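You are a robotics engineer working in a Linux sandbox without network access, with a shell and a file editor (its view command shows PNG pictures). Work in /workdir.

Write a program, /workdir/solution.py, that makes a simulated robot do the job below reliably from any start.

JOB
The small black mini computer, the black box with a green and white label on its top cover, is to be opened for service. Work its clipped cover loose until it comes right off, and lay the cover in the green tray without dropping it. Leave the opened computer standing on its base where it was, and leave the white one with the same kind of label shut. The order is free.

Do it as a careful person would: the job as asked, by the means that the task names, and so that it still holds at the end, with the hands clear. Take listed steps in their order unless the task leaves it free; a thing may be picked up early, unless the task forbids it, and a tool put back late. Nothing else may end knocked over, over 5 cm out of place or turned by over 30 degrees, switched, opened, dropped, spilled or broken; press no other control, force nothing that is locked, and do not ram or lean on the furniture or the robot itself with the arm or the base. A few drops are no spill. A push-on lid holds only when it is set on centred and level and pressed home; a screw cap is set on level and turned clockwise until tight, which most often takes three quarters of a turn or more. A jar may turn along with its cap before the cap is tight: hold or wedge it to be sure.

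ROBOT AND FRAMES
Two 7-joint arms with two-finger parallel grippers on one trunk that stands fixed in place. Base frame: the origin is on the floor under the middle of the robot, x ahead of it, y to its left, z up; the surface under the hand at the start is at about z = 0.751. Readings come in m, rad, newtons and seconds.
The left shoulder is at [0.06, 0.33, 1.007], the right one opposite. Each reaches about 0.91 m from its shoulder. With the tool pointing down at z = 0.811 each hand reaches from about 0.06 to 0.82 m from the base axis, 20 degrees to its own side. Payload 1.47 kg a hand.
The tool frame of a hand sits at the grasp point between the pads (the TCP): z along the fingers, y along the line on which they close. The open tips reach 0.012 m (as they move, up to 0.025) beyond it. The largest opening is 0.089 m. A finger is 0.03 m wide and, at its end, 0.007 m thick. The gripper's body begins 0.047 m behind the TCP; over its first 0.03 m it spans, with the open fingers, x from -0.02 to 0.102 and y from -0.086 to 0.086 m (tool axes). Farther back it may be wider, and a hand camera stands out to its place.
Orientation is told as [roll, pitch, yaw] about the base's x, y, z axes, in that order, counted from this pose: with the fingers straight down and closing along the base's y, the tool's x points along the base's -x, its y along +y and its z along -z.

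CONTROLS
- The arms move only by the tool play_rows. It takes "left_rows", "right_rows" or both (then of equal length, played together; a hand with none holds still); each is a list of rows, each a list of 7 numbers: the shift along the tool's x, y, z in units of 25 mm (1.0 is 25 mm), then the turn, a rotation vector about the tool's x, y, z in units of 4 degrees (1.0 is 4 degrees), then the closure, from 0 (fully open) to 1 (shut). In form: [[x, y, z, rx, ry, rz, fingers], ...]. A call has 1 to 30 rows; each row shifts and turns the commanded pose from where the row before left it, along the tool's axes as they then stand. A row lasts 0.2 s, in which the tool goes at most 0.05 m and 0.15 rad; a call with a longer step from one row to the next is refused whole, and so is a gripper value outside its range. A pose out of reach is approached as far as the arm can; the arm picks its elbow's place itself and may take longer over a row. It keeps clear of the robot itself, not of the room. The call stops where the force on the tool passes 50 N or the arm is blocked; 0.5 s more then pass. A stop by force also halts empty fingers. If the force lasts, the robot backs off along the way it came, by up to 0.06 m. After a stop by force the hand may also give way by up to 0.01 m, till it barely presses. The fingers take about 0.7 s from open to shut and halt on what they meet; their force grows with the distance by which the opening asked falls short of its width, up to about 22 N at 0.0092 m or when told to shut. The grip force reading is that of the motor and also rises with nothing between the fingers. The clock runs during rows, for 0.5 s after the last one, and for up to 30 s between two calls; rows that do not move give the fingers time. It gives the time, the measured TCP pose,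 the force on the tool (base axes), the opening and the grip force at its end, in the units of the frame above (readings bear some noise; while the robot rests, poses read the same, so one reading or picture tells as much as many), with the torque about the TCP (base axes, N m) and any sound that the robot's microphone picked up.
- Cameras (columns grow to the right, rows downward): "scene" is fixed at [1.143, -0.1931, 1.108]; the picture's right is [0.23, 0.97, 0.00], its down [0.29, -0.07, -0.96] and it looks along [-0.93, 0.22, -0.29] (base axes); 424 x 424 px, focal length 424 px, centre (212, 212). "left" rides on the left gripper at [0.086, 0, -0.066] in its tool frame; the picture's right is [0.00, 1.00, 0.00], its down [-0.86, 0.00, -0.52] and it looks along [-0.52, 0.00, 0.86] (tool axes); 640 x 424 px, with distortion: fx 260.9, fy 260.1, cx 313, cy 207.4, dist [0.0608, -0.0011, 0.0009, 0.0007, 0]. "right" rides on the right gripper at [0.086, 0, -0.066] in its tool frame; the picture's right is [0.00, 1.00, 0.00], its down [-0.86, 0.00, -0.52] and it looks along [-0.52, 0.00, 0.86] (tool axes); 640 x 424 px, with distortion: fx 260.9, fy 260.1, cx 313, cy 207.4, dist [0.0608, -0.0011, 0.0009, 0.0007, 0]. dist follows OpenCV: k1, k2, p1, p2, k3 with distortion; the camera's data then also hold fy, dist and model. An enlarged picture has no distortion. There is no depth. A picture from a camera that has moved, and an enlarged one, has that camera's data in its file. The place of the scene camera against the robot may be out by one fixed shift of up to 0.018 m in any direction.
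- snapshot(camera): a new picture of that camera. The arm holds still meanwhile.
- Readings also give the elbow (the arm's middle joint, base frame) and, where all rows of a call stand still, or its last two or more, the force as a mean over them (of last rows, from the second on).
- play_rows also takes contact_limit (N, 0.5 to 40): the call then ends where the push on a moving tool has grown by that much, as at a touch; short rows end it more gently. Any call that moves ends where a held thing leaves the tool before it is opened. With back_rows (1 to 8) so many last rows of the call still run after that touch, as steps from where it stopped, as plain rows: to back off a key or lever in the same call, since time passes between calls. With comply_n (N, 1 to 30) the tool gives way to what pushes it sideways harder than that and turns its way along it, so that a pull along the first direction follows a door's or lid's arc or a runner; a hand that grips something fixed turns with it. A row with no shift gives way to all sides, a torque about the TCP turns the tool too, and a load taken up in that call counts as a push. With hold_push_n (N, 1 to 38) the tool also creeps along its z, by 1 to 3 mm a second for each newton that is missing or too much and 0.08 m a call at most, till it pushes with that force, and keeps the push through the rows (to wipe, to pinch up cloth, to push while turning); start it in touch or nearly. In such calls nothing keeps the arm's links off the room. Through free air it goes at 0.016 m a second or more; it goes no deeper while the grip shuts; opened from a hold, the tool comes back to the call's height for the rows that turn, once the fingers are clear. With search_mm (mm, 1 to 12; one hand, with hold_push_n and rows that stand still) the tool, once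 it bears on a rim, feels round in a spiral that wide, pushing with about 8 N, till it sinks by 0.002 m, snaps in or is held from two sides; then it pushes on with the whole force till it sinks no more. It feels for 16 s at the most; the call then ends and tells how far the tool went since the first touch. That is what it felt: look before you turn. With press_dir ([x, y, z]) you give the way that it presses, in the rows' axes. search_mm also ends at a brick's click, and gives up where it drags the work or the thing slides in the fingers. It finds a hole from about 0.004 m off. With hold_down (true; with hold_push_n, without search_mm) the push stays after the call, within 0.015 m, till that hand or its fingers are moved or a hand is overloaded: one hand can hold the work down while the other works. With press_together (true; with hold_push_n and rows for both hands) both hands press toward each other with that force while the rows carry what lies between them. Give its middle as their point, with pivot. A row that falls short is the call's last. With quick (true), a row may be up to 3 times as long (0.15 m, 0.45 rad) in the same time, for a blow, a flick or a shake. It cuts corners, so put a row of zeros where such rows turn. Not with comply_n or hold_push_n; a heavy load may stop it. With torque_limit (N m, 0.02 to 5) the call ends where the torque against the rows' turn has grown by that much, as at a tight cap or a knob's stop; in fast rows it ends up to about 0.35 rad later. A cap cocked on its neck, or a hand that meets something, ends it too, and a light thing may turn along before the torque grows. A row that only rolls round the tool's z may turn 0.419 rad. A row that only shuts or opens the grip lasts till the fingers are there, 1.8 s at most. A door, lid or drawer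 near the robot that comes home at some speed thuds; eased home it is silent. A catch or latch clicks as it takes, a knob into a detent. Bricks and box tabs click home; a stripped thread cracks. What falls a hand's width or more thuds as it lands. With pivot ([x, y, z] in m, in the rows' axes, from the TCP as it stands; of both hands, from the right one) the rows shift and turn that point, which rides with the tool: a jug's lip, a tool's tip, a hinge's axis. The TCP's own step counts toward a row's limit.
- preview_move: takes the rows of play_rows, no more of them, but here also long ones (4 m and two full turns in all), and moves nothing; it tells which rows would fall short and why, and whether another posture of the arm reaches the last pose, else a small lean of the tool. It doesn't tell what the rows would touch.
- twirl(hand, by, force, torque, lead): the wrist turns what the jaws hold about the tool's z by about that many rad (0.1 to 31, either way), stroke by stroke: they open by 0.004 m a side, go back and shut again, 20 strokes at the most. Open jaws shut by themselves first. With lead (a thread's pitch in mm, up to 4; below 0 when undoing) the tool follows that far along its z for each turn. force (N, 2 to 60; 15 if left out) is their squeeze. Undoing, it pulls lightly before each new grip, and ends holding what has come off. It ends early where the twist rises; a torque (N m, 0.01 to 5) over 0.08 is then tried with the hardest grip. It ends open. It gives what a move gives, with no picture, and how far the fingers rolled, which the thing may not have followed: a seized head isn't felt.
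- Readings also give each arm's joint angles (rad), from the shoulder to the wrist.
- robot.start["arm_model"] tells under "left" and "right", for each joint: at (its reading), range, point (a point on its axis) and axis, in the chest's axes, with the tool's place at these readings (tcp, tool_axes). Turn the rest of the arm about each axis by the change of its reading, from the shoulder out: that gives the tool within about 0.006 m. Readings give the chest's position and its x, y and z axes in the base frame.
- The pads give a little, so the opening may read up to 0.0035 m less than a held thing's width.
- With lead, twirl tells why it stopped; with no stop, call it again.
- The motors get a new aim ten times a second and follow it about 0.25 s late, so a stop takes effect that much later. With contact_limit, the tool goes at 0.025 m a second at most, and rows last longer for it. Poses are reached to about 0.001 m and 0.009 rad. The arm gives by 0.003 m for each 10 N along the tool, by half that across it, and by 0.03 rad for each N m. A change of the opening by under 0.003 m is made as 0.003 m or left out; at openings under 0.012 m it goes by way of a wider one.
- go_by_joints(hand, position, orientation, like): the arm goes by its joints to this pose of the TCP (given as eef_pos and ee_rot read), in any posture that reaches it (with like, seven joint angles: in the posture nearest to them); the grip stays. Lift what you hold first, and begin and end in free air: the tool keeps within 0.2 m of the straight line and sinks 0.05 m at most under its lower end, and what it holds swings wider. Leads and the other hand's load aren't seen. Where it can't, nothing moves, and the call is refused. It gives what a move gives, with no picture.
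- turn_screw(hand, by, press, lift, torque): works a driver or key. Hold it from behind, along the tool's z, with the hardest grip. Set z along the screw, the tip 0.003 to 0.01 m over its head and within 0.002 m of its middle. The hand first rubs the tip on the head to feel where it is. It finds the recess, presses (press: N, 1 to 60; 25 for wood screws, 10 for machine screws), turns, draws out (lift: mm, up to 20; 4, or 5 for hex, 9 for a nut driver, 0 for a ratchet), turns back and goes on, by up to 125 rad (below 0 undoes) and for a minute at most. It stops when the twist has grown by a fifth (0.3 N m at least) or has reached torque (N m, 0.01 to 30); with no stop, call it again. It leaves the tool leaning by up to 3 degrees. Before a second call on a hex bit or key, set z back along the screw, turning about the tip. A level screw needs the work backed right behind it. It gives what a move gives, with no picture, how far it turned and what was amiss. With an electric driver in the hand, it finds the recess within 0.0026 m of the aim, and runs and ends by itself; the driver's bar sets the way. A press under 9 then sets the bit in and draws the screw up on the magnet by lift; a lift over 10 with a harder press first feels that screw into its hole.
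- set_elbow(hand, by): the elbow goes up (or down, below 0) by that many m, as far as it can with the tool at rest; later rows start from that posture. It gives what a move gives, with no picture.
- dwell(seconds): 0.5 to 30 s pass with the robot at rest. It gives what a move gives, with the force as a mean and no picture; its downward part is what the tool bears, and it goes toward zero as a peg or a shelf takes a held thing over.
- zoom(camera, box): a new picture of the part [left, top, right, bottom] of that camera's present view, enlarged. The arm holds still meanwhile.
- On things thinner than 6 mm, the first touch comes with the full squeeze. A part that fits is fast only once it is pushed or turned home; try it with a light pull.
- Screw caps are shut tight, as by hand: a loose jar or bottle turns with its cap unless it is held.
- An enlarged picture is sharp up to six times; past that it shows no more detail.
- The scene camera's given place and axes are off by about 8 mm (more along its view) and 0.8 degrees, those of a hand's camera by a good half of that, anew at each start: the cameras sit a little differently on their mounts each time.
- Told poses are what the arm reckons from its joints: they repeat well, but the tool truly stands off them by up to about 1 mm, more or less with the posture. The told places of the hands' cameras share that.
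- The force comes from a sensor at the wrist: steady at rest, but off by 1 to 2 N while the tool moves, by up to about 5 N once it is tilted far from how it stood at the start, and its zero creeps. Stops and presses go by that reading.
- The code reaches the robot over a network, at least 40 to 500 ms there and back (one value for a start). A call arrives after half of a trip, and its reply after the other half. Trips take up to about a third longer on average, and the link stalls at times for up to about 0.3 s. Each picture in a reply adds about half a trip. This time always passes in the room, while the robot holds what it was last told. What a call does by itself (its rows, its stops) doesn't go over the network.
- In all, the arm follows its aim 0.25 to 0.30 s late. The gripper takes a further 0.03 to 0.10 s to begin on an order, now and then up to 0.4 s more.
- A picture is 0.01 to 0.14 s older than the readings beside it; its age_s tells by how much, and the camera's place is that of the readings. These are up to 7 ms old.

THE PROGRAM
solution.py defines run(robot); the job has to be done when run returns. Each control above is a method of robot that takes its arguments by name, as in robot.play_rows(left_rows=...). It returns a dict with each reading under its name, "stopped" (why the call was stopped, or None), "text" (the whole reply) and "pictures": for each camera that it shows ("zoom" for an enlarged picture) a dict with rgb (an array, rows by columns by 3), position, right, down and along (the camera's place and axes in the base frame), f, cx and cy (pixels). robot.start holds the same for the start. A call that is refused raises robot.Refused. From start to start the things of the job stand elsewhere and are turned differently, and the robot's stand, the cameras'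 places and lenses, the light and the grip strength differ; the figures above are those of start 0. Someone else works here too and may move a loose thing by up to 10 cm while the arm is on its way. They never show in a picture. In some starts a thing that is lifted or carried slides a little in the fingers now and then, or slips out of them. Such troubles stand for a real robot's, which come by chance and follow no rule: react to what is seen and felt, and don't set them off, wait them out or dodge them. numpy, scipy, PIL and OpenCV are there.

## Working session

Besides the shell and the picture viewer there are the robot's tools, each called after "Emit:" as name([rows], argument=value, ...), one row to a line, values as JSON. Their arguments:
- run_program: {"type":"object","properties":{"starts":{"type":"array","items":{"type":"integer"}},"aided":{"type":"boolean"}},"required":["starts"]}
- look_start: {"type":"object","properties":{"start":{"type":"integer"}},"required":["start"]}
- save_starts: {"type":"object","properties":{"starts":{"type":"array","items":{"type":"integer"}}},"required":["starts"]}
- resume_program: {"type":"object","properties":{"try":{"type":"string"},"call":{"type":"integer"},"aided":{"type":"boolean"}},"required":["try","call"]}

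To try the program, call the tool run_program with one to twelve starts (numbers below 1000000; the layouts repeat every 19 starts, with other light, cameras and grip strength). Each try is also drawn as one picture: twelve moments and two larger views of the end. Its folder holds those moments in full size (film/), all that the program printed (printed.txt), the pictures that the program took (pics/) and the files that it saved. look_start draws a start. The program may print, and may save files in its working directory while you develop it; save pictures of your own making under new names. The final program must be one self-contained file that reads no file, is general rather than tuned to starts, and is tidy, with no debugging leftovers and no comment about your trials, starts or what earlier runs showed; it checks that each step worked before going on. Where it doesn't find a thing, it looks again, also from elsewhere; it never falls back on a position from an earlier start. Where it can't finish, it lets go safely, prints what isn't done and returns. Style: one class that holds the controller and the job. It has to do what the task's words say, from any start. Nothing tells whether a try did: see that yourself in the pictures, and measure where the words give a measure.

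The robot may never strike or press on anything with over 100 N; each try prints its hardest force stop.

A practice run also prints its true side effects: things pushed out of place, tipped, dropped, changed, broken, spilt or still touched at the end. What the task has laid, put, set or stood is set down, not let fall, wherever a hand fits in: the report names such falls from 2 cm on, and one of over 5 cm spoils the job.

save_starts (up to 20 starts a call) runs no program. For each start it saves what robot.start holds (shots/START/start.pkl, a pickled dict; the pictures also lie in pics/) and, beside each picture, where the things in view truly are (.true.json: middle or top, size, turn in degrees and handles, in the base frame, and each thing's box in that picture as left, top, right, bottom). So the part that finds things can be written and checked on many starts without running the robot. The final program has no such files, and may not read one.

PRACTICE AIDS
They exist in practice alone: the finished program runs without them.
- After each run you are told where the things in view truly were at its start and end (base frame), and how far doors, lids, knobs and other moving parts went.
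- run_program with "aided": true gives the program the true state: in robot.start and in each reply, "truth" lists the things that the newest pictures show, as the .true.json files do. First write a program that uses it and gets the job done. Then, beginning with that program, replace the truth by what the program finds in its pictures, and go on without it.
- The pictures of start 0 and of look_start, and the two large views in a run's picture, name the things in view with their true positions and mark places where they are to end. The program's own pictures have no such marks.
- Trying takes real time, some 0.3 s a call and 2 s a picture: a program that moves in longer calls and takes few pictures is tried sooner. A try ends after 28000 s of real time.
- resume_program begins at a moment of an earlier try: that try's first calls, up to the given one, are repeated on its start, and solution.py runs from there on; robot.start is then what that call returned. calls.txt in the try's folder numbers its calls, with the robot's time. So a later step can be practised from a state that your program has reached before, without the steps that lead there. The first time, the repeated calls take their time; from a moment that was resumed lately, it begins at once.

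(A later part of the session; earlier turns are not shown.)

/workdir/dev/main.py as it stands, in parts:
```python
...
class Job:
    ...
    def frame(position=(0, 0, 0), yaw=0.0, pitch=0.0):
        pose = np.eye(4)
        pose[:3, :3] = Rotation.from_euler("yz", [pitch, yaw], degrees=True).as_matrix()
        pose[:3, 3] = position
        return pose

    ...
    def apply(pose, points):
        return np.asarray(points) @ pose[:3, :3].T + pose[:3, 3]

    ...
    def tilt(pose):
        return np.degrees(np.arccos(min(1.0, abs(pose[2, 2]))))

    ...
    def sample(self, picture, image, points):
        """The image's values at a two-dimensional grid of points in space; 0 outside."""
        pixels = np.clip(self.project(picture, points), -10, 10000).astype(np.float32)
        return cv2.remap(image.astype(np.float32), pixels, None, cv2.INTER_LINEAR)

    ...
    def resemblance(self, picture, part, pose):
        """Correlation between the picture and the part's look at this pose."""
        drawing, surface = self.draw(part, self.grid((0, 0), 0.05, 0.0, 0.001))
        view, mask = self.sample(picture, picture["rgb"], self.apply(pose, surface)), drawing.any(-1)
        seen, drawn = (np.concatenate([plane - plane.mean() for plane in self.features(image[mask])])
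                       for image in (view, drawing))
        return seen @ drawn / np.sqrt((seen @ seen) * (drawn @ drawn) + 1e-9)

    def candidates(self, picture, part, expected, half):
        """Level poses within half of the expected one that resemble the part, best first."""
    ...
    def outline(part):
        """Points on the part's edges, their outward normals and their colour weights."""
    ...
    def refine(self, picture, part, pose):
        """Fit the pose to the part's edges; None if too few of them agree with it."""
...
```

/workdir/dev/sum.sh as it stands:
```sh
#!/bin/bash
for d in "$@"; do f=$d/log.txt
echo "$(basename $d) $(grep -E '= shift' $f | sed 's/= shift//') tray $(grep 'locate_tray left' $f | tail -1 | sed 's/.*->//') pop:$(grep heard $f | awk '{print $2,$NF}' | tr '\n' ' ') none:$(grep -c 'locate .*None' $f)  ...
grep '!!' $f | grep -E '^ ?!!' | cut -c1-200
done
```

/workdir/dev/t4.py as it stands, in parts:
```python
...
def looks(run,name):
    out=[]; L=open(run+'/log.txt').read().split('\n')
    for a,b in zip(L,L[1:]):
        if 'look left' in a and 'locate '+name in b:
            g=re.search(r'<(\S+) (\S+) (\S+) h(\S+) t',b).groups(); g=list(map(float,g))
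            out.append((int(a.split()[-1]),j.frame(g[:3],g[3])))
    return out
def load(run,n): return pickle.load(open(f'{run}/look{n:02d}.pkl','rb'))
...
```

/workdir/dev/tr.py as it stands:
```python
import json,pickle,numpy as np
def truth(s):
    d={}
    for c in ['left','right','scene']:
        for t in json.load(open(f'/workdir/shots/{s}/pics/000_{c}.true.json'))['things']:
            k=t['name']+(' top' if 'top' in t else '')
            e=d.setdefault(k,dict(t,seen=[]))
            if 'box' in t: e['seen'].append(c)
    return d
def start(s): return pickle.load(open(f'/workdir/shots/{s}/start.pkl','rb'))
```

Emit:
run_program(starts=[102,5001,23456,77777,314159,600613,828282,999001])

```text
start 102: the program ran to its end; ended at 128 s after 77 calls; force stops 0; side effects: none; picture: runs/016_start102/film.png
truly, at the start (base frame, m): black mini computer middle [0.682, 0.17, 0.762], turned 0.0 degrees; black computer lid middle [0.682, 0.17, 0.774], turned 0.0 degrees; green dice tray top [0.536, -0.21, 0.753], turned 96.0 degrees; water can cap middle [0.522, 0.401, 0.926], turned 21.0 degrees; green dice tray middle [0.536, -0.21, 0.765], turned 6.0 degrees; water can middle [0.522, 0.401, 0.841], turned 21.0 degrees; small heat-tinted plate middle [0.577, 0.226, 0.753], turned -30.0 degrees; blued backup plate middle [0.594, 0.266, 0.753], turned 8.0 degrees; green stick miner middle [0.604, 0.161, 0.759], turned 0.0 degrees; bench dust brush middle [0.665, -0.2, 0.766], turned 90.0 degrees; square blank backup plate middle [0.592, 0.306, 0.753], turned 8.0 degrees; bare miner board fan middle [0.643, 0.263, 0.779], turned to 0.0 degrees (shut 0.0, open 360.0); white computer lid middle [0.63, 0.077, 0.774], turned 3.0 degrees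; bare miner board middle [0.664, 0.264, 0.769], turned 13.0 degrees; white mini computer middle [0.63, 0.077, 0.762], turned 3.0 degrees; white chip card middle [0.638, 0.352, 0.751], turned 9.0 degrees
truly, at the end (base frame, m): black mini computer middle [0.682, 0.17, 0.762], turned 0.0 degrees; black computer lid middle [0.543, -0.222, 0.757], turned -49.0 degrees; node power button middle [0.704, 0.009, 0.771], slid to -0.0 (shut 0.0, open 0.001); spare backup plate middle [0.736, -0.111, 0.755], turned 4.0 degrees; grey plate tray middle [0.76, -0.135, 0.757], turned 0.0 degrees; spare backup plate middle [0.736, -0.159, 0.755], turned 0.0 degrees; grey node computer middle [0.763, 0.058, 0.772], turned -2.0 degrees; white computer lid middle [0.63, 0.077, 0.774], turned 3.0 degrees; white mini computer middle [0.63, 0.077, 0.762], turned 3.0 degrees; bench dust brush middle [0.665, -0.2, 0.766], turned 90.0 degrees; spare backup plate middle [0.784, -0.159, 0.755], turned 2.0 degrees; black server memory card middle [0.639, 0.17, 0.755], turned -90.0 degrees; bare miner board fan middle [0.643, 0.263, 0.779], turned to 0.0 degrees (shut 0.0, open 360.0); green stick miner middle [0.604, 0.161, 0.759], turned 0.0 degrees; bare miner board middle [0.664, 0.264, 0.769], turned 13.0 degrees; spare washer middle [0.729, -0.234, 0.754], turned 51.0 degrees
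truly, parts that move: bare miner board fan turns from 0 (shut) to 360 (open) degrees: 0 at the start, 0 to 0 on the way, 0 at the end; cased miner fan turns from 0 (shut) to 360 (open) degrees: 0 at the start, 0 to 0 on the way, 0 at the end; miner board reset button slides from 0 (shut) to 0 (open) mm: -0 at the start, -0 to -0 on the way, -0 at the end; miner board page button slides from 0 (shut) to 0 (open) mm: -0 at the start, -0 to -0 on the way, -0 at the end; node power button slides from 0 (shut) to 1 (open) mm: -0 at the start, -0 to -0 on the way, -0 at the end
Done: the cover lies in the tray and the opened computer stands in its place.

start 5001: the program ran to its end; ended at 134 s after 77 calls; force stops 0; side effects: none; picture: runs/016_start5001/film.png
truly, at the start (base frame, m): black mini computer middle [0.583, 0.169, 0.762], turned 0.0 degrees; black computer lid middle [0.583, 0.169, 0.774], turned 0.0 degrees; green dice tray top [0.422, -0.161, 0.753], turned 159.0 degrees; water can cap middle [0.423, 0.401, 0.926], turned 21.0 degrees; green dice tray middle [0.422, -0.161, 0.765], turned 69.0 degrees; bench dust brush middle [0.565, -0.2, 0.766], turned 90.0 degrees; node power button middle [0.604, 0.008, 0.771], slid to -0.0 (shut 0.0, open 0.001); white computer lid middle [0.53, 0.077, 0.774], turned 3.0 degrees; water can middle [0.423, 0.401, 0.841], turned 21.0 degrees; red server memory card middle [0.488, 0.074, 0.755], turned -87.0 degrees; spare backup plate middle [0.636, -0.111, 0.755], turned 4.0 degrees; white mini computer middle [0.53, 0.077, 0.762], turned 3.0 degrees; small heat-tinted plate middle [0.477, 0.226, 0.753], turned -30.0 degrees; spare backup plate middle [0.636, -0.159, 0.755], turned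 0.0 degrees; bare miner board fan middle [0.543, 0.263, 0.779], turned to 0.0 degrees (shut 0.0, open 360.0); blued backup plate middle [0.494, 0.265, 0.753], turned 8.0 degrees
truly, at the end (base frame, m): black mini computer middle [0.581, 0.171, 0.762], turned -1.0 degrees; black computer lid middle [0.421, -0.16, 0.757], turned -54.0 degrees; green dice tray top [0.422, -0.162, 0.753], turned 159.0 degrees; node power button middle [0.604, 0.008, 0.771], slid to -0.0 (shut 0.0, open 0.001); spare backup plate middle [0.636, -0.111, 0.755], turned 4.0 degrees; grey node computer middle [0.663, 0.057, 0.772], turned -2.0 degrees; white computer lid middle [0.53, 0.077, 0.774], turned 3.0 degrees; grey plate tray middle [0.66, -0.135, 0.757], turned 0.0 degrees; spare backup plate middle [0.636, -0.159, 0.755], turned 0.0 degrees; white mini computer middle [0.53, 0.077, 0.762], turned 3.0 degrees; spare backup plate middle [0.684, -0.159, 0.755], turned 2.0 degrees; bench dust brush middle [0.565, -0.2, 0.766], turned 90.0 degrees; bare miner board fan middle [0.543, 0.263, 0.779], turned to 0.0 degrees (shut 0.0, open 360.0); green stick miner middle [0.504, 0.161, 0.759], turned 0.0 degrees; bare miner board middle [0.564, 0.263, 0.769], turned 13.0 degrees; cased miner fan middle [0.639, 0.305, 0.784], turned to 0.0 degrees (shut 0.0, open 360.0)
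truly, parts that move: node power button slides from 0 (shut) to 1 (open) mm: -0 at the start, -0 to -0 on the way, -0 at the end; bare miner board fan turns from 0 (shut) to 360 (open) degrees: 0 at the start, 0 to 0 on the way, 0 at the end; cased miner fan turns from 0 (shut) to 360 (open) degrees: 0 at the start, 0 to 0 on the way, 0 at the end; miner board reset button slides from 0 (shut) to 0 (open) mm: -0 at the start, -0 to -0 on the way, -0 at the end; miner board page button slides from 0 (shut) to 0 (open) mm: -0 at the start, -0 to -0 on the way, -0 at the end
Done: the cover lies in the tray and the opened computer stands in its place.

start 23456: the program ran to its end; ended at 131 s after 77 calls; force stops 0; side effects: none; picture: runs/016_start23456/film.png
truly, at the start (base frame, m): black mini computer middle [0.632, 0.17, 0.762], turned 0.0 degrees; black computer lid middle [0.632, 0.17, 0.774], turned 0.0 degrees; green dice tray top [0.473, -0.191, 0.753], turned 25.0 degrees; water can cap middle [0.472, 0.401, 0.926], turned 21.0 degrees; green dice tray middle [0.473, -0.191, 0.765], turned -65.0 degrees; water can middle [0.472, 0.401, 0.841], turned 21.0 degrees; small heat-tinted plate middle [0.527, 0.226, 0.753], turned -30.0 degrees; green stick miner middle [0.554, 0.161, 0.759], turned 0.0 degrees; bench dust brush middle [0.615, -0.2, 0.766], turned 90.0 degrees; bare miner board fan middle [0.593, 0.263, 0.779], turned to 0.0 degrees (shut 0.0, open 360.0); blued backup plate middle [0.544, 0.266, 0.753], turned 8.0 degrees; white computer lid middle [0.58, 0.077, 0.774], turned 3.0 degrees; square blank backup plate middle [0.542, 0.306, 0.753], turned 8.0 degrees; bare miner board middle [0.614, 0.263, 0.769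], turned 13.0 degrees; white mini computer middle [0.58, 0.077, 0.762], turned 3.0 degrees; white chip card middle [0.588, 0.352, 0.751], turned 9.0 degrees
truly, at the end (base frame, m): black mini computer middle [0.631, 0.17, 0.762], turned 0.0 degrees; black computer lid middle [0.474, -0.2, 0.757], turned -51.0 degrees; green dice tray top [0.473, -0.191, 0.753], turned 25.0 degrees; node power button middle [0.654, 0.008, 0.771], slid to -0.0 (shut 0.0, open 0.001); spare backup plate middle [0.686, -0.111, 0.755], turned 4.0 degrees; grey node computer middle [0.713, 0.058, 0.772], turned -2.0 degrees; grey plate tray middle [0.71, -0.135, 0.757], turned 0.0 degrees; white computer lid middle [0.58, 0.077, 0.774], turned 3.0 degrees; spare backup plate middle [0.686, -0.159, 0.755], turned 0.0 degrees; white mini computer middle [0.58, 0.077, 0.762], turned 3.0 degrees; bench dust brush middle [0.615, -0.2, 0.766], turned 90.0 degrees; spare backup plate middle [0.734, -0.159, 0.755], turned 2.0 degrees; bare miner board fan middle [0.593, 0.263, 0.779], turned to 0.0 degrees (shut 0.0, open 360.0); green stick miner middle [0.554, 0.161, 0.759], turned 0.0 degrees; bare miner board middle [0.614, 0.263, 0.769], turned 13.0 degrees; cased miner fan middle [0.689, 0.306, 0.784], turned to 0.0 degrees (shut 0.0, open 360.0)
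truly, parts that move: bare miner board fan turns from 0 (shut) to 360 (open) degrees: 0 at the start, 0 to 0 on the way, 0 at the end; cased miner fan turns from 0 (shut) to 360 (open) degrees: 0 at the start, 0 to 0 on the way, 0 at the end; node power button slides from 0 (shut) to 1 (open) mm: -0 at the start, -0 to -0 on the way, -0 at the end; miner board reset button slides from 0 (shut) to 0 (open) mm: -0 at the start, -0 to -0 on the way, -0 at the end; miner board page button slides from 0 (shut) to 0 (open) mm: -0 at the start, -0 to -0 on the way, -0 at the end
Done: the cover lies in the tray and the opened computer stands in its place.

start 77777: the program ran to its end; ended at 127 s after 77 calls; force stops 0; side effects: none; picture: runs/016_start77777/film.png
truly, at the start (base frame, m): black mini computer middle [0.632, 0.17, 0.762], turned 0.0 degrees; black computer lid middle [0.632, 0.17, 0.774], turned 0.0 degrees; green dice tray top [0.473, -0.191, 0.753], turned 25.0 degrees; water can cap middle [0.472, 0.401, 0.926], turned 21.0 degrees; water can middle [0.472, 0.401, 0.841], turned 21.0 degrees; small heat-tinted plate middle [0.527, 0.226, 0.753], turned -30.0 degrees; blued backup plate middle [0.544, 0.266, 0.753], turned 8.0 degrees; bare miner board fan middle [0.593, 0.263, 0.779], turned to 0.0 degrees (shut 0.0, open 360.0); square blank backup plate middle [0.542, 0.306, 0.753], turned 8.0 degrees; green dice tray middle [0.473, -0.191, 0.765], turned -65.0 degrees; green stick miner middle [0.554, 0.161, 0.759], turned 0.0 degrees; bare miner board middle [0.614, 0.263, 0.769], turned 13.0 degrees; white chip card middle [0.588, 0.352, 0.751], turned 9.0 degrees; red server memory card middle [0.538, 0.075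, 0.755], turned -87.0 degrees; white computer lid middle [0.58, 0.077, 0.774], turned 3.0 degrees; bench dust brush middle [0.615, -0.2, 0.766], turned 90.0 degrees
truly, at the end (base frame, m): black mini computer middle [0.63, 0.171, 0.762], turned 0.0 degrees; black computer lid middle [0.472, -0.189, 0.757], turned -52.0 degrees; node power button middle [0.654, 0.008, 0.771], slid to -0.0 (shut 0.0, open 0.001); spare backup plate middle [0.686, -0.111, 0.755], turned 4.0 degrees; grey node computer middle [0.713, 0.058, 0.772], turned -2.0 degrees; grey plate tray middle [0.71, -0.135, 0.757], turned 0.0 degrees; white computer lid middle [0.58, 0.077, 0.774], turned 3.0 degrees; spare backup plate middle [0.686, -0.159, 0.755], turned 0.0 degrees; white mini computer middle [0.58, 0.077, 0.762], turned 3.0 degrees; spare backup plate middle [0.734, -0.159, 0.755], turned 2.0 degrees; bench dust brush middle [0.615, -0.2, 0.766], turned 90.0 degrees; bare miner board fan middle [0.593, 0.263, 0.779], turned to 0.0 degrees (shut 0.0, open 360.0); green stick miner middle [0.554, 0.161, 0.759], turned 0.0 degrees; bare miner board middle [0.614, 0.263, 0.769], turned 13.0 degrees; cased miner fan middle [0.689, 0.306, 0.784], turned to 0.0 degrees (shut 0.0, open 360.0); spare washer middle [0.679, -0.234, 0.754], turned 51.0 degrees
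truly, parts that move: bare miner board fan turns from 0 (shut) to 360 (open) degrees: 0 at the start, 0 to 0 on the way, 0 at the end; cased miner fan turns from 0 (shut) to 360 (open) degrees: 0 at the start, 0 to 0 on the way, 0 at the end; miner board reset button slides from 0 (shut) to 0 (open) mm: -0 at the start, -0 to -0 on the way, -0 at the end; miner board page button slides from 0 (shut) to 0 (open) mm: -0 at the start, -0 to -0 on the way, -0 at the end; node power button slides from 0 (shut) to 1 (open) mm: -0 at the start, -0 to -0 on the way, -0 at the end
Done: the cover lies in the tray and the opened computer stands in its place.

start 314159: the program ran to its end; ended at 143 s after 77 calls; force stops 0; side effects: none; picture: runs/016_start314159/film.png
truly, at the start (base frame, m): black mini computer middle [0.682, 0.17, 0.762], turned 0.0 degrees; black computer lid middle [0.682, 0.17, 0.774], turned 0.0 degrees; green dice tray top [0.521, -0.159, 0.753], turned 164.0 degrees; water can cap middle [0.522, 0.401, 0.926], turned 21.0 degrees; green dice tray middle [0.521, -0.159, 0.765], turned 74.0 degrees; water can middle [0.522, 0.401, 0.841], turned 21.0 degrees; bench dust brush middle [0.665, -0.2, 0.766], turned 90.0 degrees; small heat-tinted plate middle [0.577, 0.226, 0.753], turned -30.0 degrees; blued backup plate middle [0.594, 0.266, 0.753], turned 8.0 degrees; green stick miner middle [0.604, 0.161, 0.759], turned 0.0 degrees; bare miner board fan middle [0.643, 0.263, 0.779], turned to 0.0 degrees (shut 0.0, open 360.0); square blank backup plate middle [0.592, 0.306, 0.753], turned 8.0 degrees; white computer lid middle [0.63, 0.077, 0.774], turned 3.0 degrees; bare miner board middle [0.664, 0.264,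 0.769], turned 13.0 degrees; white mini computer middle [0.63, 0.077, 0.762], turned 3.0 degrees; spare washer middle [0.729, -0.234, 0.754], turned 51.0 degrees
truly, at the end (base frame, m): black mini computer middle [0.681, 0.171, 0.762], turned 0.0 degrees; black computer lid middle [0.517, -0.159, 0.757], turned -47.0 degrees; green dice tray top [0.522, -0.159, 0.753], turned 164.0 degrees; node power button middle [0.704, 0.009, 0.771], slid to -0.0 (shut 0.0, open 0.001); spare backup plate middle [0.736, -0.111, 0.755], turned 4.0 degrees; grey plate tray middle [0.76, -0.135, 0.757], turned 0.0 degrees; grey node computer middle [0.763, 0.058, 0.772], turned -2.0 degrees; white computer lid middle [0.63, 0.077, 0.774], turned 3.0 degrees; white mini computer middle [0.63, 0.077, 0.762], turned 3.0 degrees; bench dust brush middle [0.665, -0.2, 0.766], turned 90.0 degrees; black server memory card middle [0.638, 0.171, 0.755], turned -90.0 degrees; bare miner board fan middle [0.643, 0.263, 0.779], turned to 0.0 degrees (shut 0.0, open 360.0); green stick miner middle [0.604, 0.161, 0.759], turned 0.0 degrees; bare miner board middle [0.664, 0.264, 0.769], turned 13.0 degrees; cased miner fan middle [0.739, 0.306, 0.784], turned to 0.0 degrees (shut 0.0, open 360.0); green dice tray middle [0.522, -0.159, 0.765], turned 74.0 degrees
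truly, parts that move: bare miner board fan turns from 0 (shut) to 360 (open) degrees: 0 at the start, 0 to 0 on the way, 0 at the end; cased miner fan turns from 0 (shut) to 360 (open) degrees: 0 at the start, 0 to 0 on the way, 0 at the end; miner board reset button slides from 0 (shut) to 0 (open) mm: -0 at the start, -0 to -0 on the way, -0 at the end; miner board page button slides from 0 (shut) to 0 (open) mm: -0 at the start, -0 to -0 on the way, -0 at the end; node power button slides from 0 (shut) to 1 (open) mm: -0 at the start, -0 to -0 on the way, -0 at the end
Done: the cover lies in the tray and the opened computer stands in its place.

start 600613: the program ran to its end; ended at 144 s after 77 calls; force stops 0; side effects: none; picture: runs/016_start600613/film.png
truly, at the start (base frame, m): black mini computer middle [0.582, 0.17, 0.762], turned 0.0 degrees; black computer lid middle [0.582, 0.17, 0.774], turned 0.0 degrees; green dice tray top [0.422, -0.161, 0.753], turned 159.0 degrees; water can cap middle [0.422, 0.401, 0.926], turned 21.0 degrees; water can middle [0.422, 0.401, 0.841], turned 21.0 degrees; small heat-tinted plate middle [0.477, 0.226, 0.753], turned -30.0 degrees; bare miner board fan middle [0.543, 0.263, 0.779], turned to 0.0 degrees (shut 0.0, open 360.0); blued backup plate middle [0.494, 0.266, 0.753], turned 8.0 degrees; green dice tray middle [0.422, -0.161, 0.765], turned 69.0 degrees; square blank backup plate middle [0.492, 0.306, 0.753], turned 8.0 degrees; green stick miner middle [0.504, 0.161, 0.759], turned 0.0 degrees; bare miner board middle [0.564, 0.263, 0.769], turned 13.0 degrees; white computer lid middle [0.53, 0.077, 0.774], turned 3.0 degrees; white chip card middle [0.538, 0.352,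 0.751], turned 9.0 degrees; white mini computer middle [0.53, 0.077, 0.762], turned 3.0 degrees; cased miner fan middle [0.639, 0.306, 0.784], turned to 0.0 degrees (shut 0.0, open 360.0)
truly, at the end (base frame, m): black mini computer middle [0.582, 0.171, 0.762], turned 0.0 degrees; black computer lid middle [0.424, -0.162, 0.757], turned -54.0 degrees; node power button middle [0.604, 0.008, 0.771], slid to -0.0 (shut 0.0, open 0.001); spare backup plate middle [0.636, -0.111, 0.755], turned 4.0 degrees; grey node computer middle [0.663, 0.058, 0.772], turned -2.0 degrees; grey plate tray middle [0.66, -0.135, 0.757], turned 0.0 degrees; white computer lid middle [0.53, 0.077, 0.774], turned 3.0 degrees; spare backup plate middle [0.636, -0.159, 0.755], turned 0.0 degrees; white mini computer middle [0.53, 0.077, 0.762], turned 3.0 degrees; bench dust brush middle [0.565, -0.2, 0.766], turned 90.0 degrees; bare miner board fan middle [0.543, 0.263, 0.779], turned to 0.0 degrees (shut 0.0, open 360.0); green stick miner middle [0.504, 0.161, 0.759], turned 0.0 degrees; bare miner board middle [0.564, 0.263, 0.769], turned 13.0 degrees; cased miner fan middle [0.639, 0.306, 0.784], turned to 0.0 degrees (shut 0.0, open 360.0); steel punching block middle [0.77, -0.12, 0.761], turned 0.0 degrees; small heat-tinted plate middle [0.477, 0.226, 0.753], turned -30.0 degrees
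truly, parts that move: bare miner board fan turns from 0 (shut) to 360 (open) degrees: 0 at the start, 0 to 0 on the way, 0 at the end; cased miner fan turns from 0 (shut) to 360 (open) degrees: 0 at the start, 0 to 0 on the way, 0 at the end; miner board reset button slides from 0 (shut) to 0 (open) mm: -0 at the start, -0 to -0 on the way, -0 at the end; miner board page button slides from 0 (shut) to 0 (open) mm: -0 at the start, -0 to -0 on the way, -0 at the end; node power button slides from 0 (shut) to 1 (open) mm: -0 at the start, -0 to -0 on the way, -0 at the end
Done: the cover lies in the tray and the opened computer stands in its place.

start 828282: the program ran to its end; ended at 141 s after 81 calls; force stops 0; side effects: none; picture: runs/016_start828282/film.png
truly, at the start (base frame, m): black mini computer middle [0.582, 0.22, 0.762], turned 0.0 degrees; black computer lid middle [0.582, 0.22, 0.774], turned 0.0 degrees; green dice tray top [0.413, -0.11, 0.753], turned -5.0 degrees; water can cap middle [0.422, 0.451, 0.926], turned 21.0 degrees; water can middle [0.422, 0.451, 0.841], turned 21.0 degrees; bench dust brush middle [0.565, -0.15, 0.766], turned 90.0 degrees; spare backup plate middle [0.636, -0.109, 0.755], turned 0.0 degrees; spare washer middle [0.629, -0.184, 0.754], turned 51.0 degrees; spare washer middle [0.66, -0.184, 0.754], turned 68.0 degrees; yellow washer tray middle [0.66, -0.2, 0.757], turned 0.0 degrees; bare miner board fan middle [0.543, 0.313, 0.779], turned to 0.0 degrees (shut 0.0, open 360.0); spare backup plate middle [0.684, -0.109, 0.755], turned 2.0 degrees; spare washer middle [0.629, -0.216, 0.754], turned 0.0 degrees; spare washer middle [0.691, -0.184, 0.754], turned 85.0 degrees;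 grey plate tray middle [0.66, -0.085, 0.757], turned 0.0 degrees; spare washer middle [0.66, -0.216, 0.754], turned 17.0 degrees
truly, at the end (base frame, m): black mini computer middle [0.581, 0.22, 0.762], turned -1.0 degrees; black computer lid middle [0.412, -0.11, 0.757], turned -51.0 degrees; node power button middle [0.604, 0.058, 0.771], slid to -0.0 (shut 0.0, open 0.001); spare backup plate middle [0.636, -0.061, 0.755], turned 4.0 degrees; grey node computer middle [0.663, 0.108, 0.772], turned -2.0 degrees; grey plate tray middle [0.66, -0.085, 0.757], turned 0.0 degrees; spare backup plate middle [0.636, -0.109, 0.755], turned 0.0 degrees; white computer lid middle [0.53, 0.127, 0.774], turned 3.0 degrees; spare backup plate middle [0.684, -0.109, 0.755], turned 2.0 degrees; white mini computer middle [0.53, 0.127, 0.762], turned 3.0 degrees; bench dust brush middle [0.565, -0.15, 0.766], turned 90.0 degrees; bare miner board fan middle [0.543, 0.313, 0.779], turned to 0.0 degrees (shut 0.0, open 360.0); green stick miner middle [0.504, 0.211, 0.759], turned 0.0 degrees; bare miner board middle [0.564, 0.313, 0.769], turned 13.0 degrees; steel punching block middle [0.77, -0.07, 0.761], turned 0.0 degrees; cased miner fan middle [0.639, 0.356, 0.784], turned to 0.0 degrees (shut 0.0, open 360.0)
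truly, parts that move: bare miner board fan turns from 0 (shut) to 360 (open) degrees: 0 at the start, 0 to 0 on the way, 0 at the end; cased miner fan turns from 0 (shut) to 360 (open) degrees: 0 at the start, 0 to 0 on the way, 0 at the end; node power button slides from 0 (shut) to 1 (open) mm: -0 at the start, -0 to -0 on the way, -0 at the end; miner board reset button slides from 0 (shut) to 0 (open) mm: -0 at the start, -0 to -0 on the way, -0 at the end; miner board page button slides from 0 (shut) to 0 (open) mm: -0 at the start, -0 to -0 on the way, -0 at the end
Done: the cover lies in the tray and the opened computer stands in its place.

start 999001: the program ran to its end; ended at 155 s after 83 calls; force stops 0; side effects: none; picture: runs/016_start999001/film.png
truly, at the start (base frame, m): black mini computer middle [0.582, 0.17, 0.762], turned 0.0 degrees; black computer lid middle [0.582, 0.17, 0.774], turned 0.0 degrees; green dice tray top [0.425, -0.242, 0.753], turned 102.0 degrees; bench dust brush middle [0.565, -0.2, 0.766], turned 90.0 degrees; water can cap middle [0.422, 0.401, 0.926], turned 21.0 degrees; spare washer middle [0.629, -0.234, 0.754], turned 51.0 degrees; spare washer middle [0.629, -0.266, 0.754], turned 0.0 degrees; spare washer middle [0.66, -0.234, 0.754], turned 68.0 degrees; yellow washer tray middle [0.66, -0.25, 0.757], turned 0.0 degrees; spare backup plate middle [0.636, -0.159, 0.755], turned 0.0 degrees; spare washer middle [0.66, -0.266, 0.754], turned 17.0 degrees; spare washer middle [0.691, -0.234, 0.754], turned 85.0 degrees; spare washer middle [0.691, -0.266, 0.754], turned 34.0 degrees; spare backup plate middle [0.684, -0.159, 0.755], turned 2.0 degrees; grey plate tray middle [0.66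, -0.135, 0.757], turned 0.0 degrees; spare backup plate middle [0.636, -0.111, 0.755], turned 4.0 degrees
truly, at the end (base frame, m): black mini computer middle [0.582, 0.171, 0.762], turned 0.0 degrees; node power button middle [0.604, 0.008, 0.771], slid to -0.0 (shut 0.0, open 0.001); spare backup plate middle [0.636, -0.111, 0.755], turned 4.0 degrees; grey node computer middle [0.663, 0.058, 0.772], turned -2.0 degrees; grey plate tray middle [0.66, -0.135, 0.757], turned 0.0 degrees; white computer lid middle [0.53, 0.077, 0.774], turned 3.0 degrees; spare backup plate middle [0.636, -0.159, 0.755], turned 0.0 degrees; white mini computer middle [0.53, 0.077, 0.762], turned 3.0 degrees; spare backup plate middle [0.684, -0.159, 0.755], turned 2.0 degrees; bench dust brush middle [0.565, -0.2, 0.766], turned 90.0 degrees; bare miner board fan middle [0.543, 0.263, 0.779], turned to 0.0 degrees (shut 0.0, open 360.0); green stick miner middle [0.504, 0.161, 0.759], turned 0.0 degrees; bare miner board middle [0.564, 0.263, 0.769], turned 13.0 degrees; cased miner fan middle [0.639, 0.306, 0.784], turned to 0.0 degrees (shut 0.0, open 360.0); steel punching block middle [0.77, -0.12, 0.761], turned 0.0 degrees; spare washer middle [0.629, -0.234, 0.754], turned 51.0 degrees
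truly, parts that move: bare miner board fan turns from 0 (shut) to 360 (open) degrees: 0 at the start, 0 to 0 on the way, 0 at the end; cased miner fan turns from 0 (shut) to 360 (open) degrees: 0 at the start, 0 to 0 on the way, 0 at the end; node power button slides from 0 (shut) to 1 (open) mm: -0 at the start, -0 to -0 on the way, -0 at the end; miner board reset button slides from 0 (shut) to 0 (open) mm: -0 at the start, -0 to -0 on the way, -0 at the end; miner board page button slides from 0 (shut) to 0 (open) mm: -0 at the start, -0 to -0 on the way, -0 at the end; centre punch tip slides from 0 (shut) to 12 (open) mm: -0 at the start, -0 to -0 on the way, -0 at the end
Done: the cover lies in the tray and the opened computer stands in its place.
```

```bash
cd /workdir; dev/sum.sh runs/016_*; python3 - <<'E'
import sys; sys.path.insert(0,'dev')
from t4 import *
import re
tiles=[]
for run in ['runs/016_start102','runs/016_start23456']:
    L=open(run+'/log.txt').read().split('\n')
    n=[int(a.split()[-1]) for a,b in zip(L,L[1:]) if 'look left' in a and 'locate_tray' in b][-1]
    p,tl,tr,_=load(run,n)
    r,g,b=cv2.split(cv2.GaussianBlur(p['rgb'].astype(np.float32),(0,0),1))
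    G=(g>1.2*r+2)&(g>1.15*b)
    im=p['rgb'].copy(); im[G]=im[G]*0.5+[120,0,120]
    tiles.append(np.hstack([p['rgb'],im]))
cv2.imwrite('dev/v.png',np.vstack(tiles)[:,:,::-1])
E
```

```text
016_start102   [ 0.0027 -0.0026  0.0029] desk 0.7501 tray  [ 0.535  -0.2145]  pop:left pop  none:1 c:0.73 b:0.68 swing:30.9510 /5 seen: -1/12 -1/12 -2/12 -15/26 -68/-51 -16/10 -16/10 -15/9 
016_start23456   [ 0.001  -0.0059 -0.003 ] desk 0.7506 tray  [ 0.475  -0.1995]  pop:left pop  none:0 c:0.84 b:0.64 swing:31.2524 /5 seen: -1/11 -1/11 -1/12 -0/12 -2/14 -17/9 -17/9 -16/8 
016_start314159   [ 0.0018 -0.0073 -0.0062] desk 0.7500 tray  [ 0.517 -0.159]  pop:left pop  none:0 c:0.85 b:0.63 swing:25.5995 /5 seen: 0/12 -0/12 -0/12 -0/11 0/11 -16/9 -16/8 -16/9 
016_start5001   [-0.0026 -0.0002  0.0044] desk 0.7507 tray  [ 0.421 -0.159]  pop:left pop  none:1 c:0.80 b:0.59 swing:30.4235 /5 seen: -0/12 -0/11 0/12 -130/22 -1/12 -16/8 -16/8 -16/8 
016_start600613   [-0.0038  0.0008  0.0059] desk 0.7498 tray  [ 0.424 -0.162]  pop:left pop  none:1 c:0.82 b:0.63 swing:29.5552 /5 seen: -0/12 -1/12 -1/12 -128/22 -0/11 -16/9 -16/8 -16/9 
016_start77777   [0.0048 0.0024 0.0029] desk 0.7501 tray  [ 0.472 -0.189]  pop:left pop  none:0 c:0.84 b:0.65 swing:31.8077 /5 seen: 0/11 1/12 0/12 -0/12 -1/13 -16/8 -16/8 -16/8 
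016_start828282   [-0.0008  0.0036  0.0037] desk 0.7501 tray  [ 0.4115 -0.11  ]  pop:left pop  none:0 c:0.72 b:0.59 swing:25.1448 /5 seen: -0/12 -1/12 0/12 -0/12 -0/12 -18/8 -18/8 -18/8 
016_start999001   [ 0.0009  0.0002 -0.0009] desk 0.7500 tray  [ 0.425  -0.2405]  pop:left pop  none:0 c:0.76 b:0.59 swing:43.1482 /5 seen: -0/11 -0/10 -0/11 0/10 -0/11 -16/9 -16/9 -16/8 
```

View /workdir/dev/v.png

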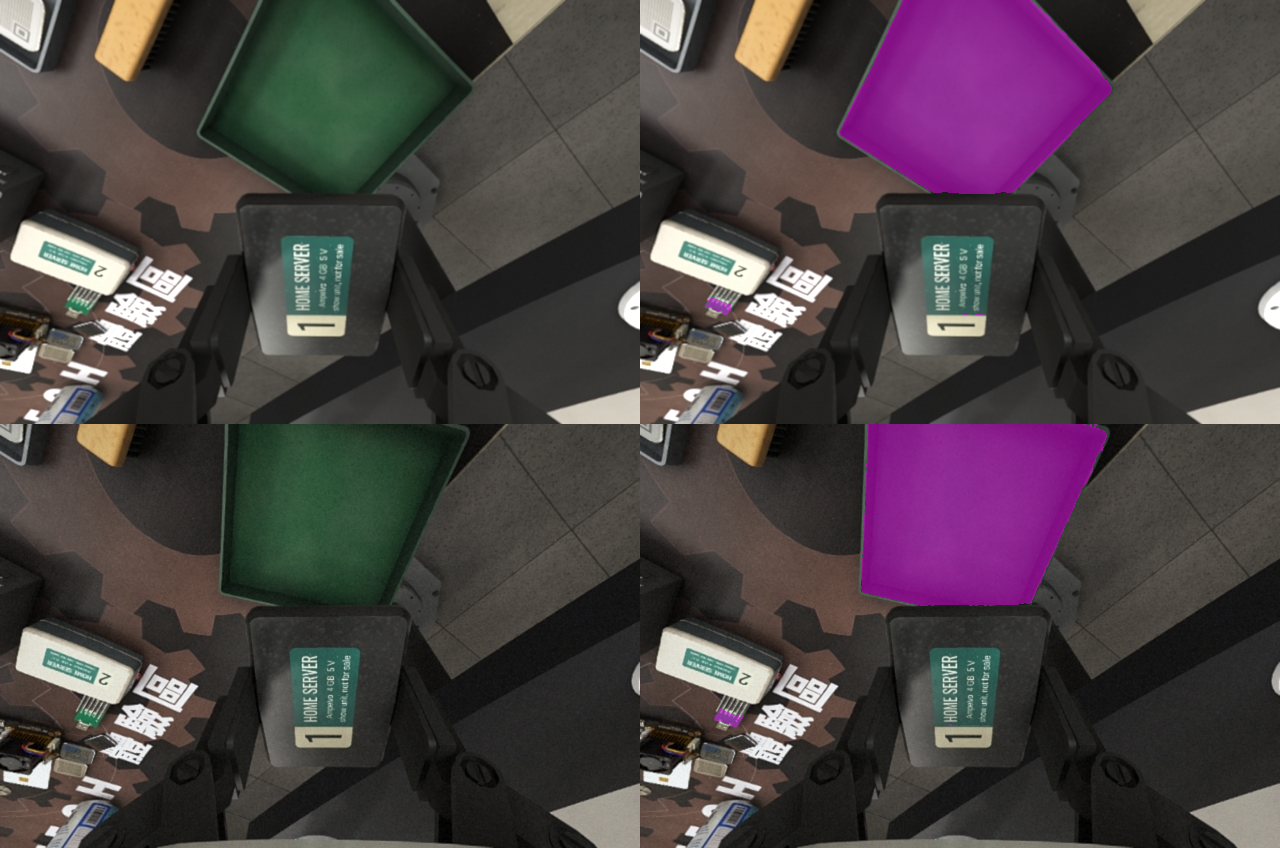

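```bash
cd /workdir; grep -A16 "> set_down" runs/016_start102/log.txt | head -17 | cut -c1-170; python3 - <<'E'
import sys; sys.path.insert(0,'dev')
from t4 import *
tiles=[]
for run,k in [('runs/016_start102',8),('runs/016_start102',9),('runs/016_start5001',8),('runs/016_start600613',8)]:
    n,e=looks(run,'cover')[k]
    p,tl,tr,_=load(run,n)
    e=tl@j.frame((0,0,0.011))@m.FINGERS_DOWN
    print(run,n)
    for c in j.candidates(p,m.COVER,e,0.03)+[e]:
        q=j.refine(p,m.COVER,c)
        print('  ',((c[:3,3]-e[:3,3])*1000).round(0),'%.2f'%j.resemblance(p,m.COVER,c),None if q is None else (((q[:3,3]-e[:3,3])*1000).round(0),round(j.tilt(q)),round(j.resemblance(p,m.COVER,q),2)))
    tiles.append(p['rgb'])
cv2.imwrite('dev/v.png',np.vstack([np.hstack(tiles[:2]),np.hstack(tiles[2:])])[:,:,::-1])
E
```

```text
 > set_down <0.5350 -0.2145 0.7611 h-48.9 t0.0> 0.0360
  > check_grasp
   look left 12
   locate cover <0.5099 -0.1692 0.9083 h-48.2 t0.3> 0.0300 -> <0.4990 -0.1597 0.8938 h-49.7 t10.2> 0.73
  = grasp <-0.0150 0.0000 0.0262 h0.0 t9.8> seen <-0.0150 0.0000 0.0262 h0.0 t9.8>
  play left list3 t=82 <0.5422 -0.2220 0.8553 h-48.6 t9.9> w 0.0641 0.0624 F [-0.9, 0.9, 0.2] 
  > check_grasp
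   look left 13
   locate cover <0.5354 -0.2144 0.8269 h-48.7 t0.2> 0.0300 -> None 
  = grasp <-0.0150 0.0000 0.0262 h0.0 t9.8> seen <-0.0676 0.0000 -0.0509 h0.0 t20.0>
  play left list1 t=83 <0.5422 -0.2232 0.8281 h-49.1 t10.5> w 0.0641 0.0624 F [-0.9, -0.1, 1.2] 
  play left list17 t=87 <0.5401 -0.2207 0.7759 h-49.1 t9.6> w 0.0641 0.0624 F [0.0, 0.6, 1.0] TOUCH
  > let_go cover
   play left list2 t=88 <0.5409 -0.2203 0.7757 h-49.1 t9.6> w 0.0736 0.0624 F [-0.4, 0.2, 0.5] 
   play left list2 t=90 <0.5353 -0.2149 0.8243 h-48.6 t9.4> w 0.0736 0.0624 F [-0.6, 0.0, 0.6] 
 > find cover 0.0090
  > close_look cover <0.5350 -0.2145 0.7591 h-48.9 t0.0>
runs/016_start102 12
   [2. 0. 0.] 0.79 None
   [ 38. -56.   0.] 0.60 None
   [0. 0. 0.] 0.75 None
runs/016_start102 13
   [2. 0. 0.] 0.72 None
   [ 48. -38.   0.] 0.54 None
   [50. 18.  0.] 0.46 None
   [0. 0. 0.] 0.75 None
runs/016_start5001 12
   [0. 0. 0.] 0.73 None
   [ 32. -58.   0.] 0.56 None
   [ 52. -44.   0.] 0.58 None
   [0. 0. 0.] 0.74 None
runs/016_start600613 12
   [0. 0. 0.] 0.79 None
   [ 30. -58.   0.] 0.59 None
   [0. 0. 0.] 0.78 None
```

View /workdir/dev/v.png

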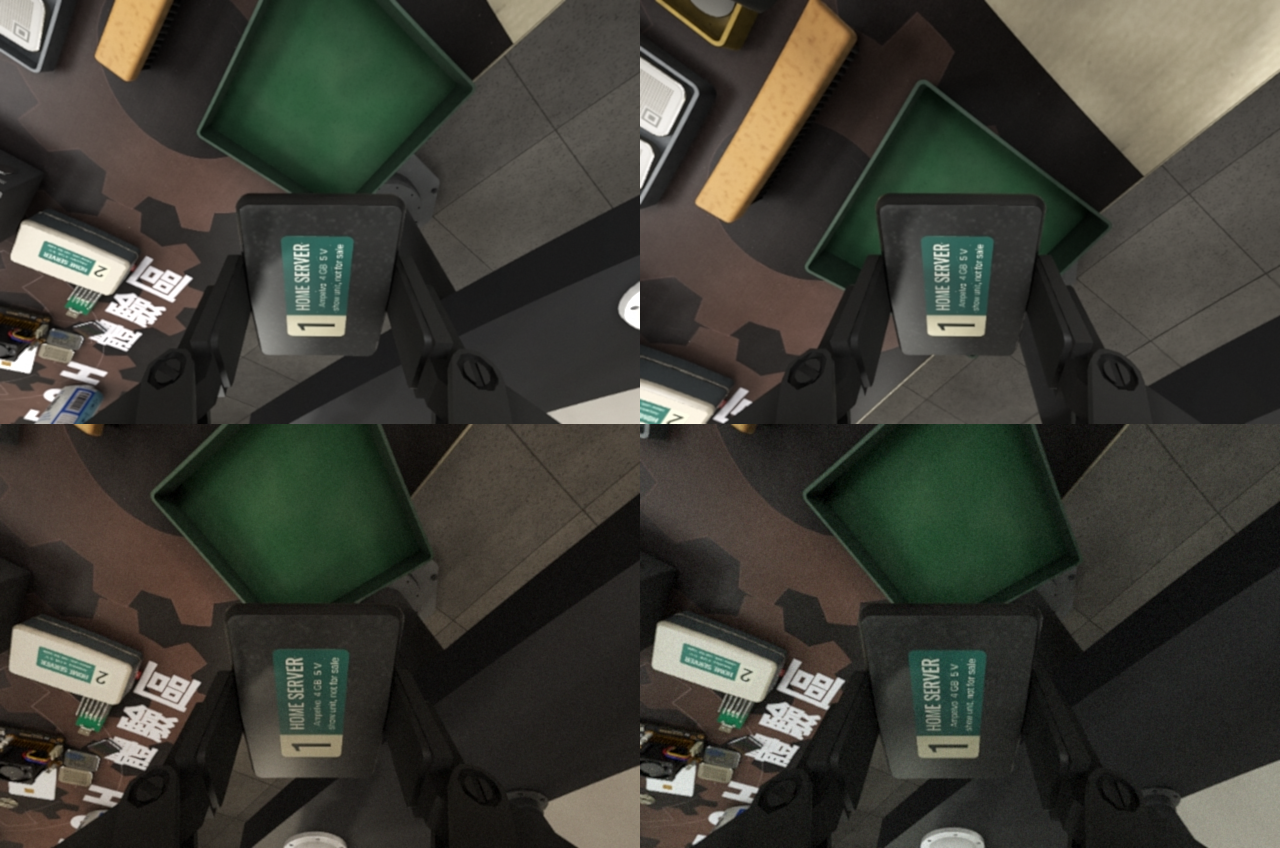

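```bash
cd /workdir; python3 - <<'E'
import sys; sys.path.insert(0,'dev')
from t4 import *
np.set_printoptions(linewidth=200,suppress=True)
for run,k in [('runs/016_start102',8),('runs/016_start5001',8)]:
    n,e=looks(run,'cover')[k]
    p,tl,tr,_=load(run,n)
    pose=tl@j.frame((0,0,0.011))@m.FINGERS_DOWN
    points,normals,weights=j.outline(m.COVER)
    image=cv2.GaussianBlur(p['rgb'].astype(np.float32),(0,0),0.7)
    span=0.006; steps=np.arange(-span-0.0006,span+0.00061,0.0001)
    probes=points[:,None]+normals[:,None]*steps[:,None]
    col=j.sample(p,image,j.apply(pose,probes)); prof=(col*weights[:,None]).sum(-1); fall=prof[:,:-12]-prof[:,12:]; at=fall.argmax(1)
    print((steps[at+6]*1000).round(0).astype(int)); print(fall.max(1).round(0).astype(int)); print(prof[30,::6].round(0), prof[50,::6].round(0))
E
```

```text
[-2 -2 -2 -2 -2 -2 -2 -2 -2  0  0  0  1  1  1 -3  1  1 -1 -1 -1 -1 -1 -1 -1 -1 -1 -1 -1 -1 -1 -1 -1 -1 -1 -1 -1 -1  1  1  1  1  1 -4 -4 -4 -4 -4 -4 -4  1 -4 -4 -3 -4  1  1  1  1  1  1  1  1  1  1  1
  1]
[ 78  81  80  81  82  75  72  70  66  71  73  68  72  69  66  65  69  65 103 105 104 105  45  49  46  43  45  48  51  54  55  55  61  61  62  64  75  81  86  80  78  77  24  19  27  35  50  49  49
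  48  27  45  44  62  64  46  49  67  83  82  83  81  81  80  80  79  77]
[144. 139. 144. 140. 126. 120. 121. 120. 108.  79.  54.  47.  48.  50.  50.  48.  46.  45.  46.  47.  47.  46.  46.] [148. 142. 135. 140. 150. 144. 137. 138. 137. 137. 136. 131. 119. 106.  99.  98.  99. 100. 103. 105. 104. 105. 105.]
[ 0  0  0  0  0 -1 -1 -1 -1  0  0  0  0  0  0  0  0  0 -1 -1 -1 -1 -1 -1 -1 -1 -1 -1 -1 -1 -1 -1 -1 -1 -1 -1 -1 -1  1  1  1  1  2 -4 -4 -4 -4  1 -4 -3  1 -4 -4 -3 -4  1  1 -4  1  1  1  1  1  1  1  1
  1]
[46 41 40 39 41 38 33 31 29 53 59 51 51 47 49 54 51 51 70 71 71 59 34 33 31 30 34 34 43 46 46 46 44 47 50 47 54 59 40 37 42 27  5 27 35 40 21 18 35 47 24 42 31 32 51 32 35 49 64 60 60 61 59 57 58 53
 52]
[112. 108. 111. 121. 106.  95.  96. 100.  98.  79.  54.  42.  40.  41.  42.  40.  39.  39.  38.  37.  37.  35.  34.] [91. 89. 88. 88. 89. 90. 94. 95. 93. 91. 92. 87. 73. 63. 58. 58. 59. 60. 61. 60. 62. 62. 61.]
```

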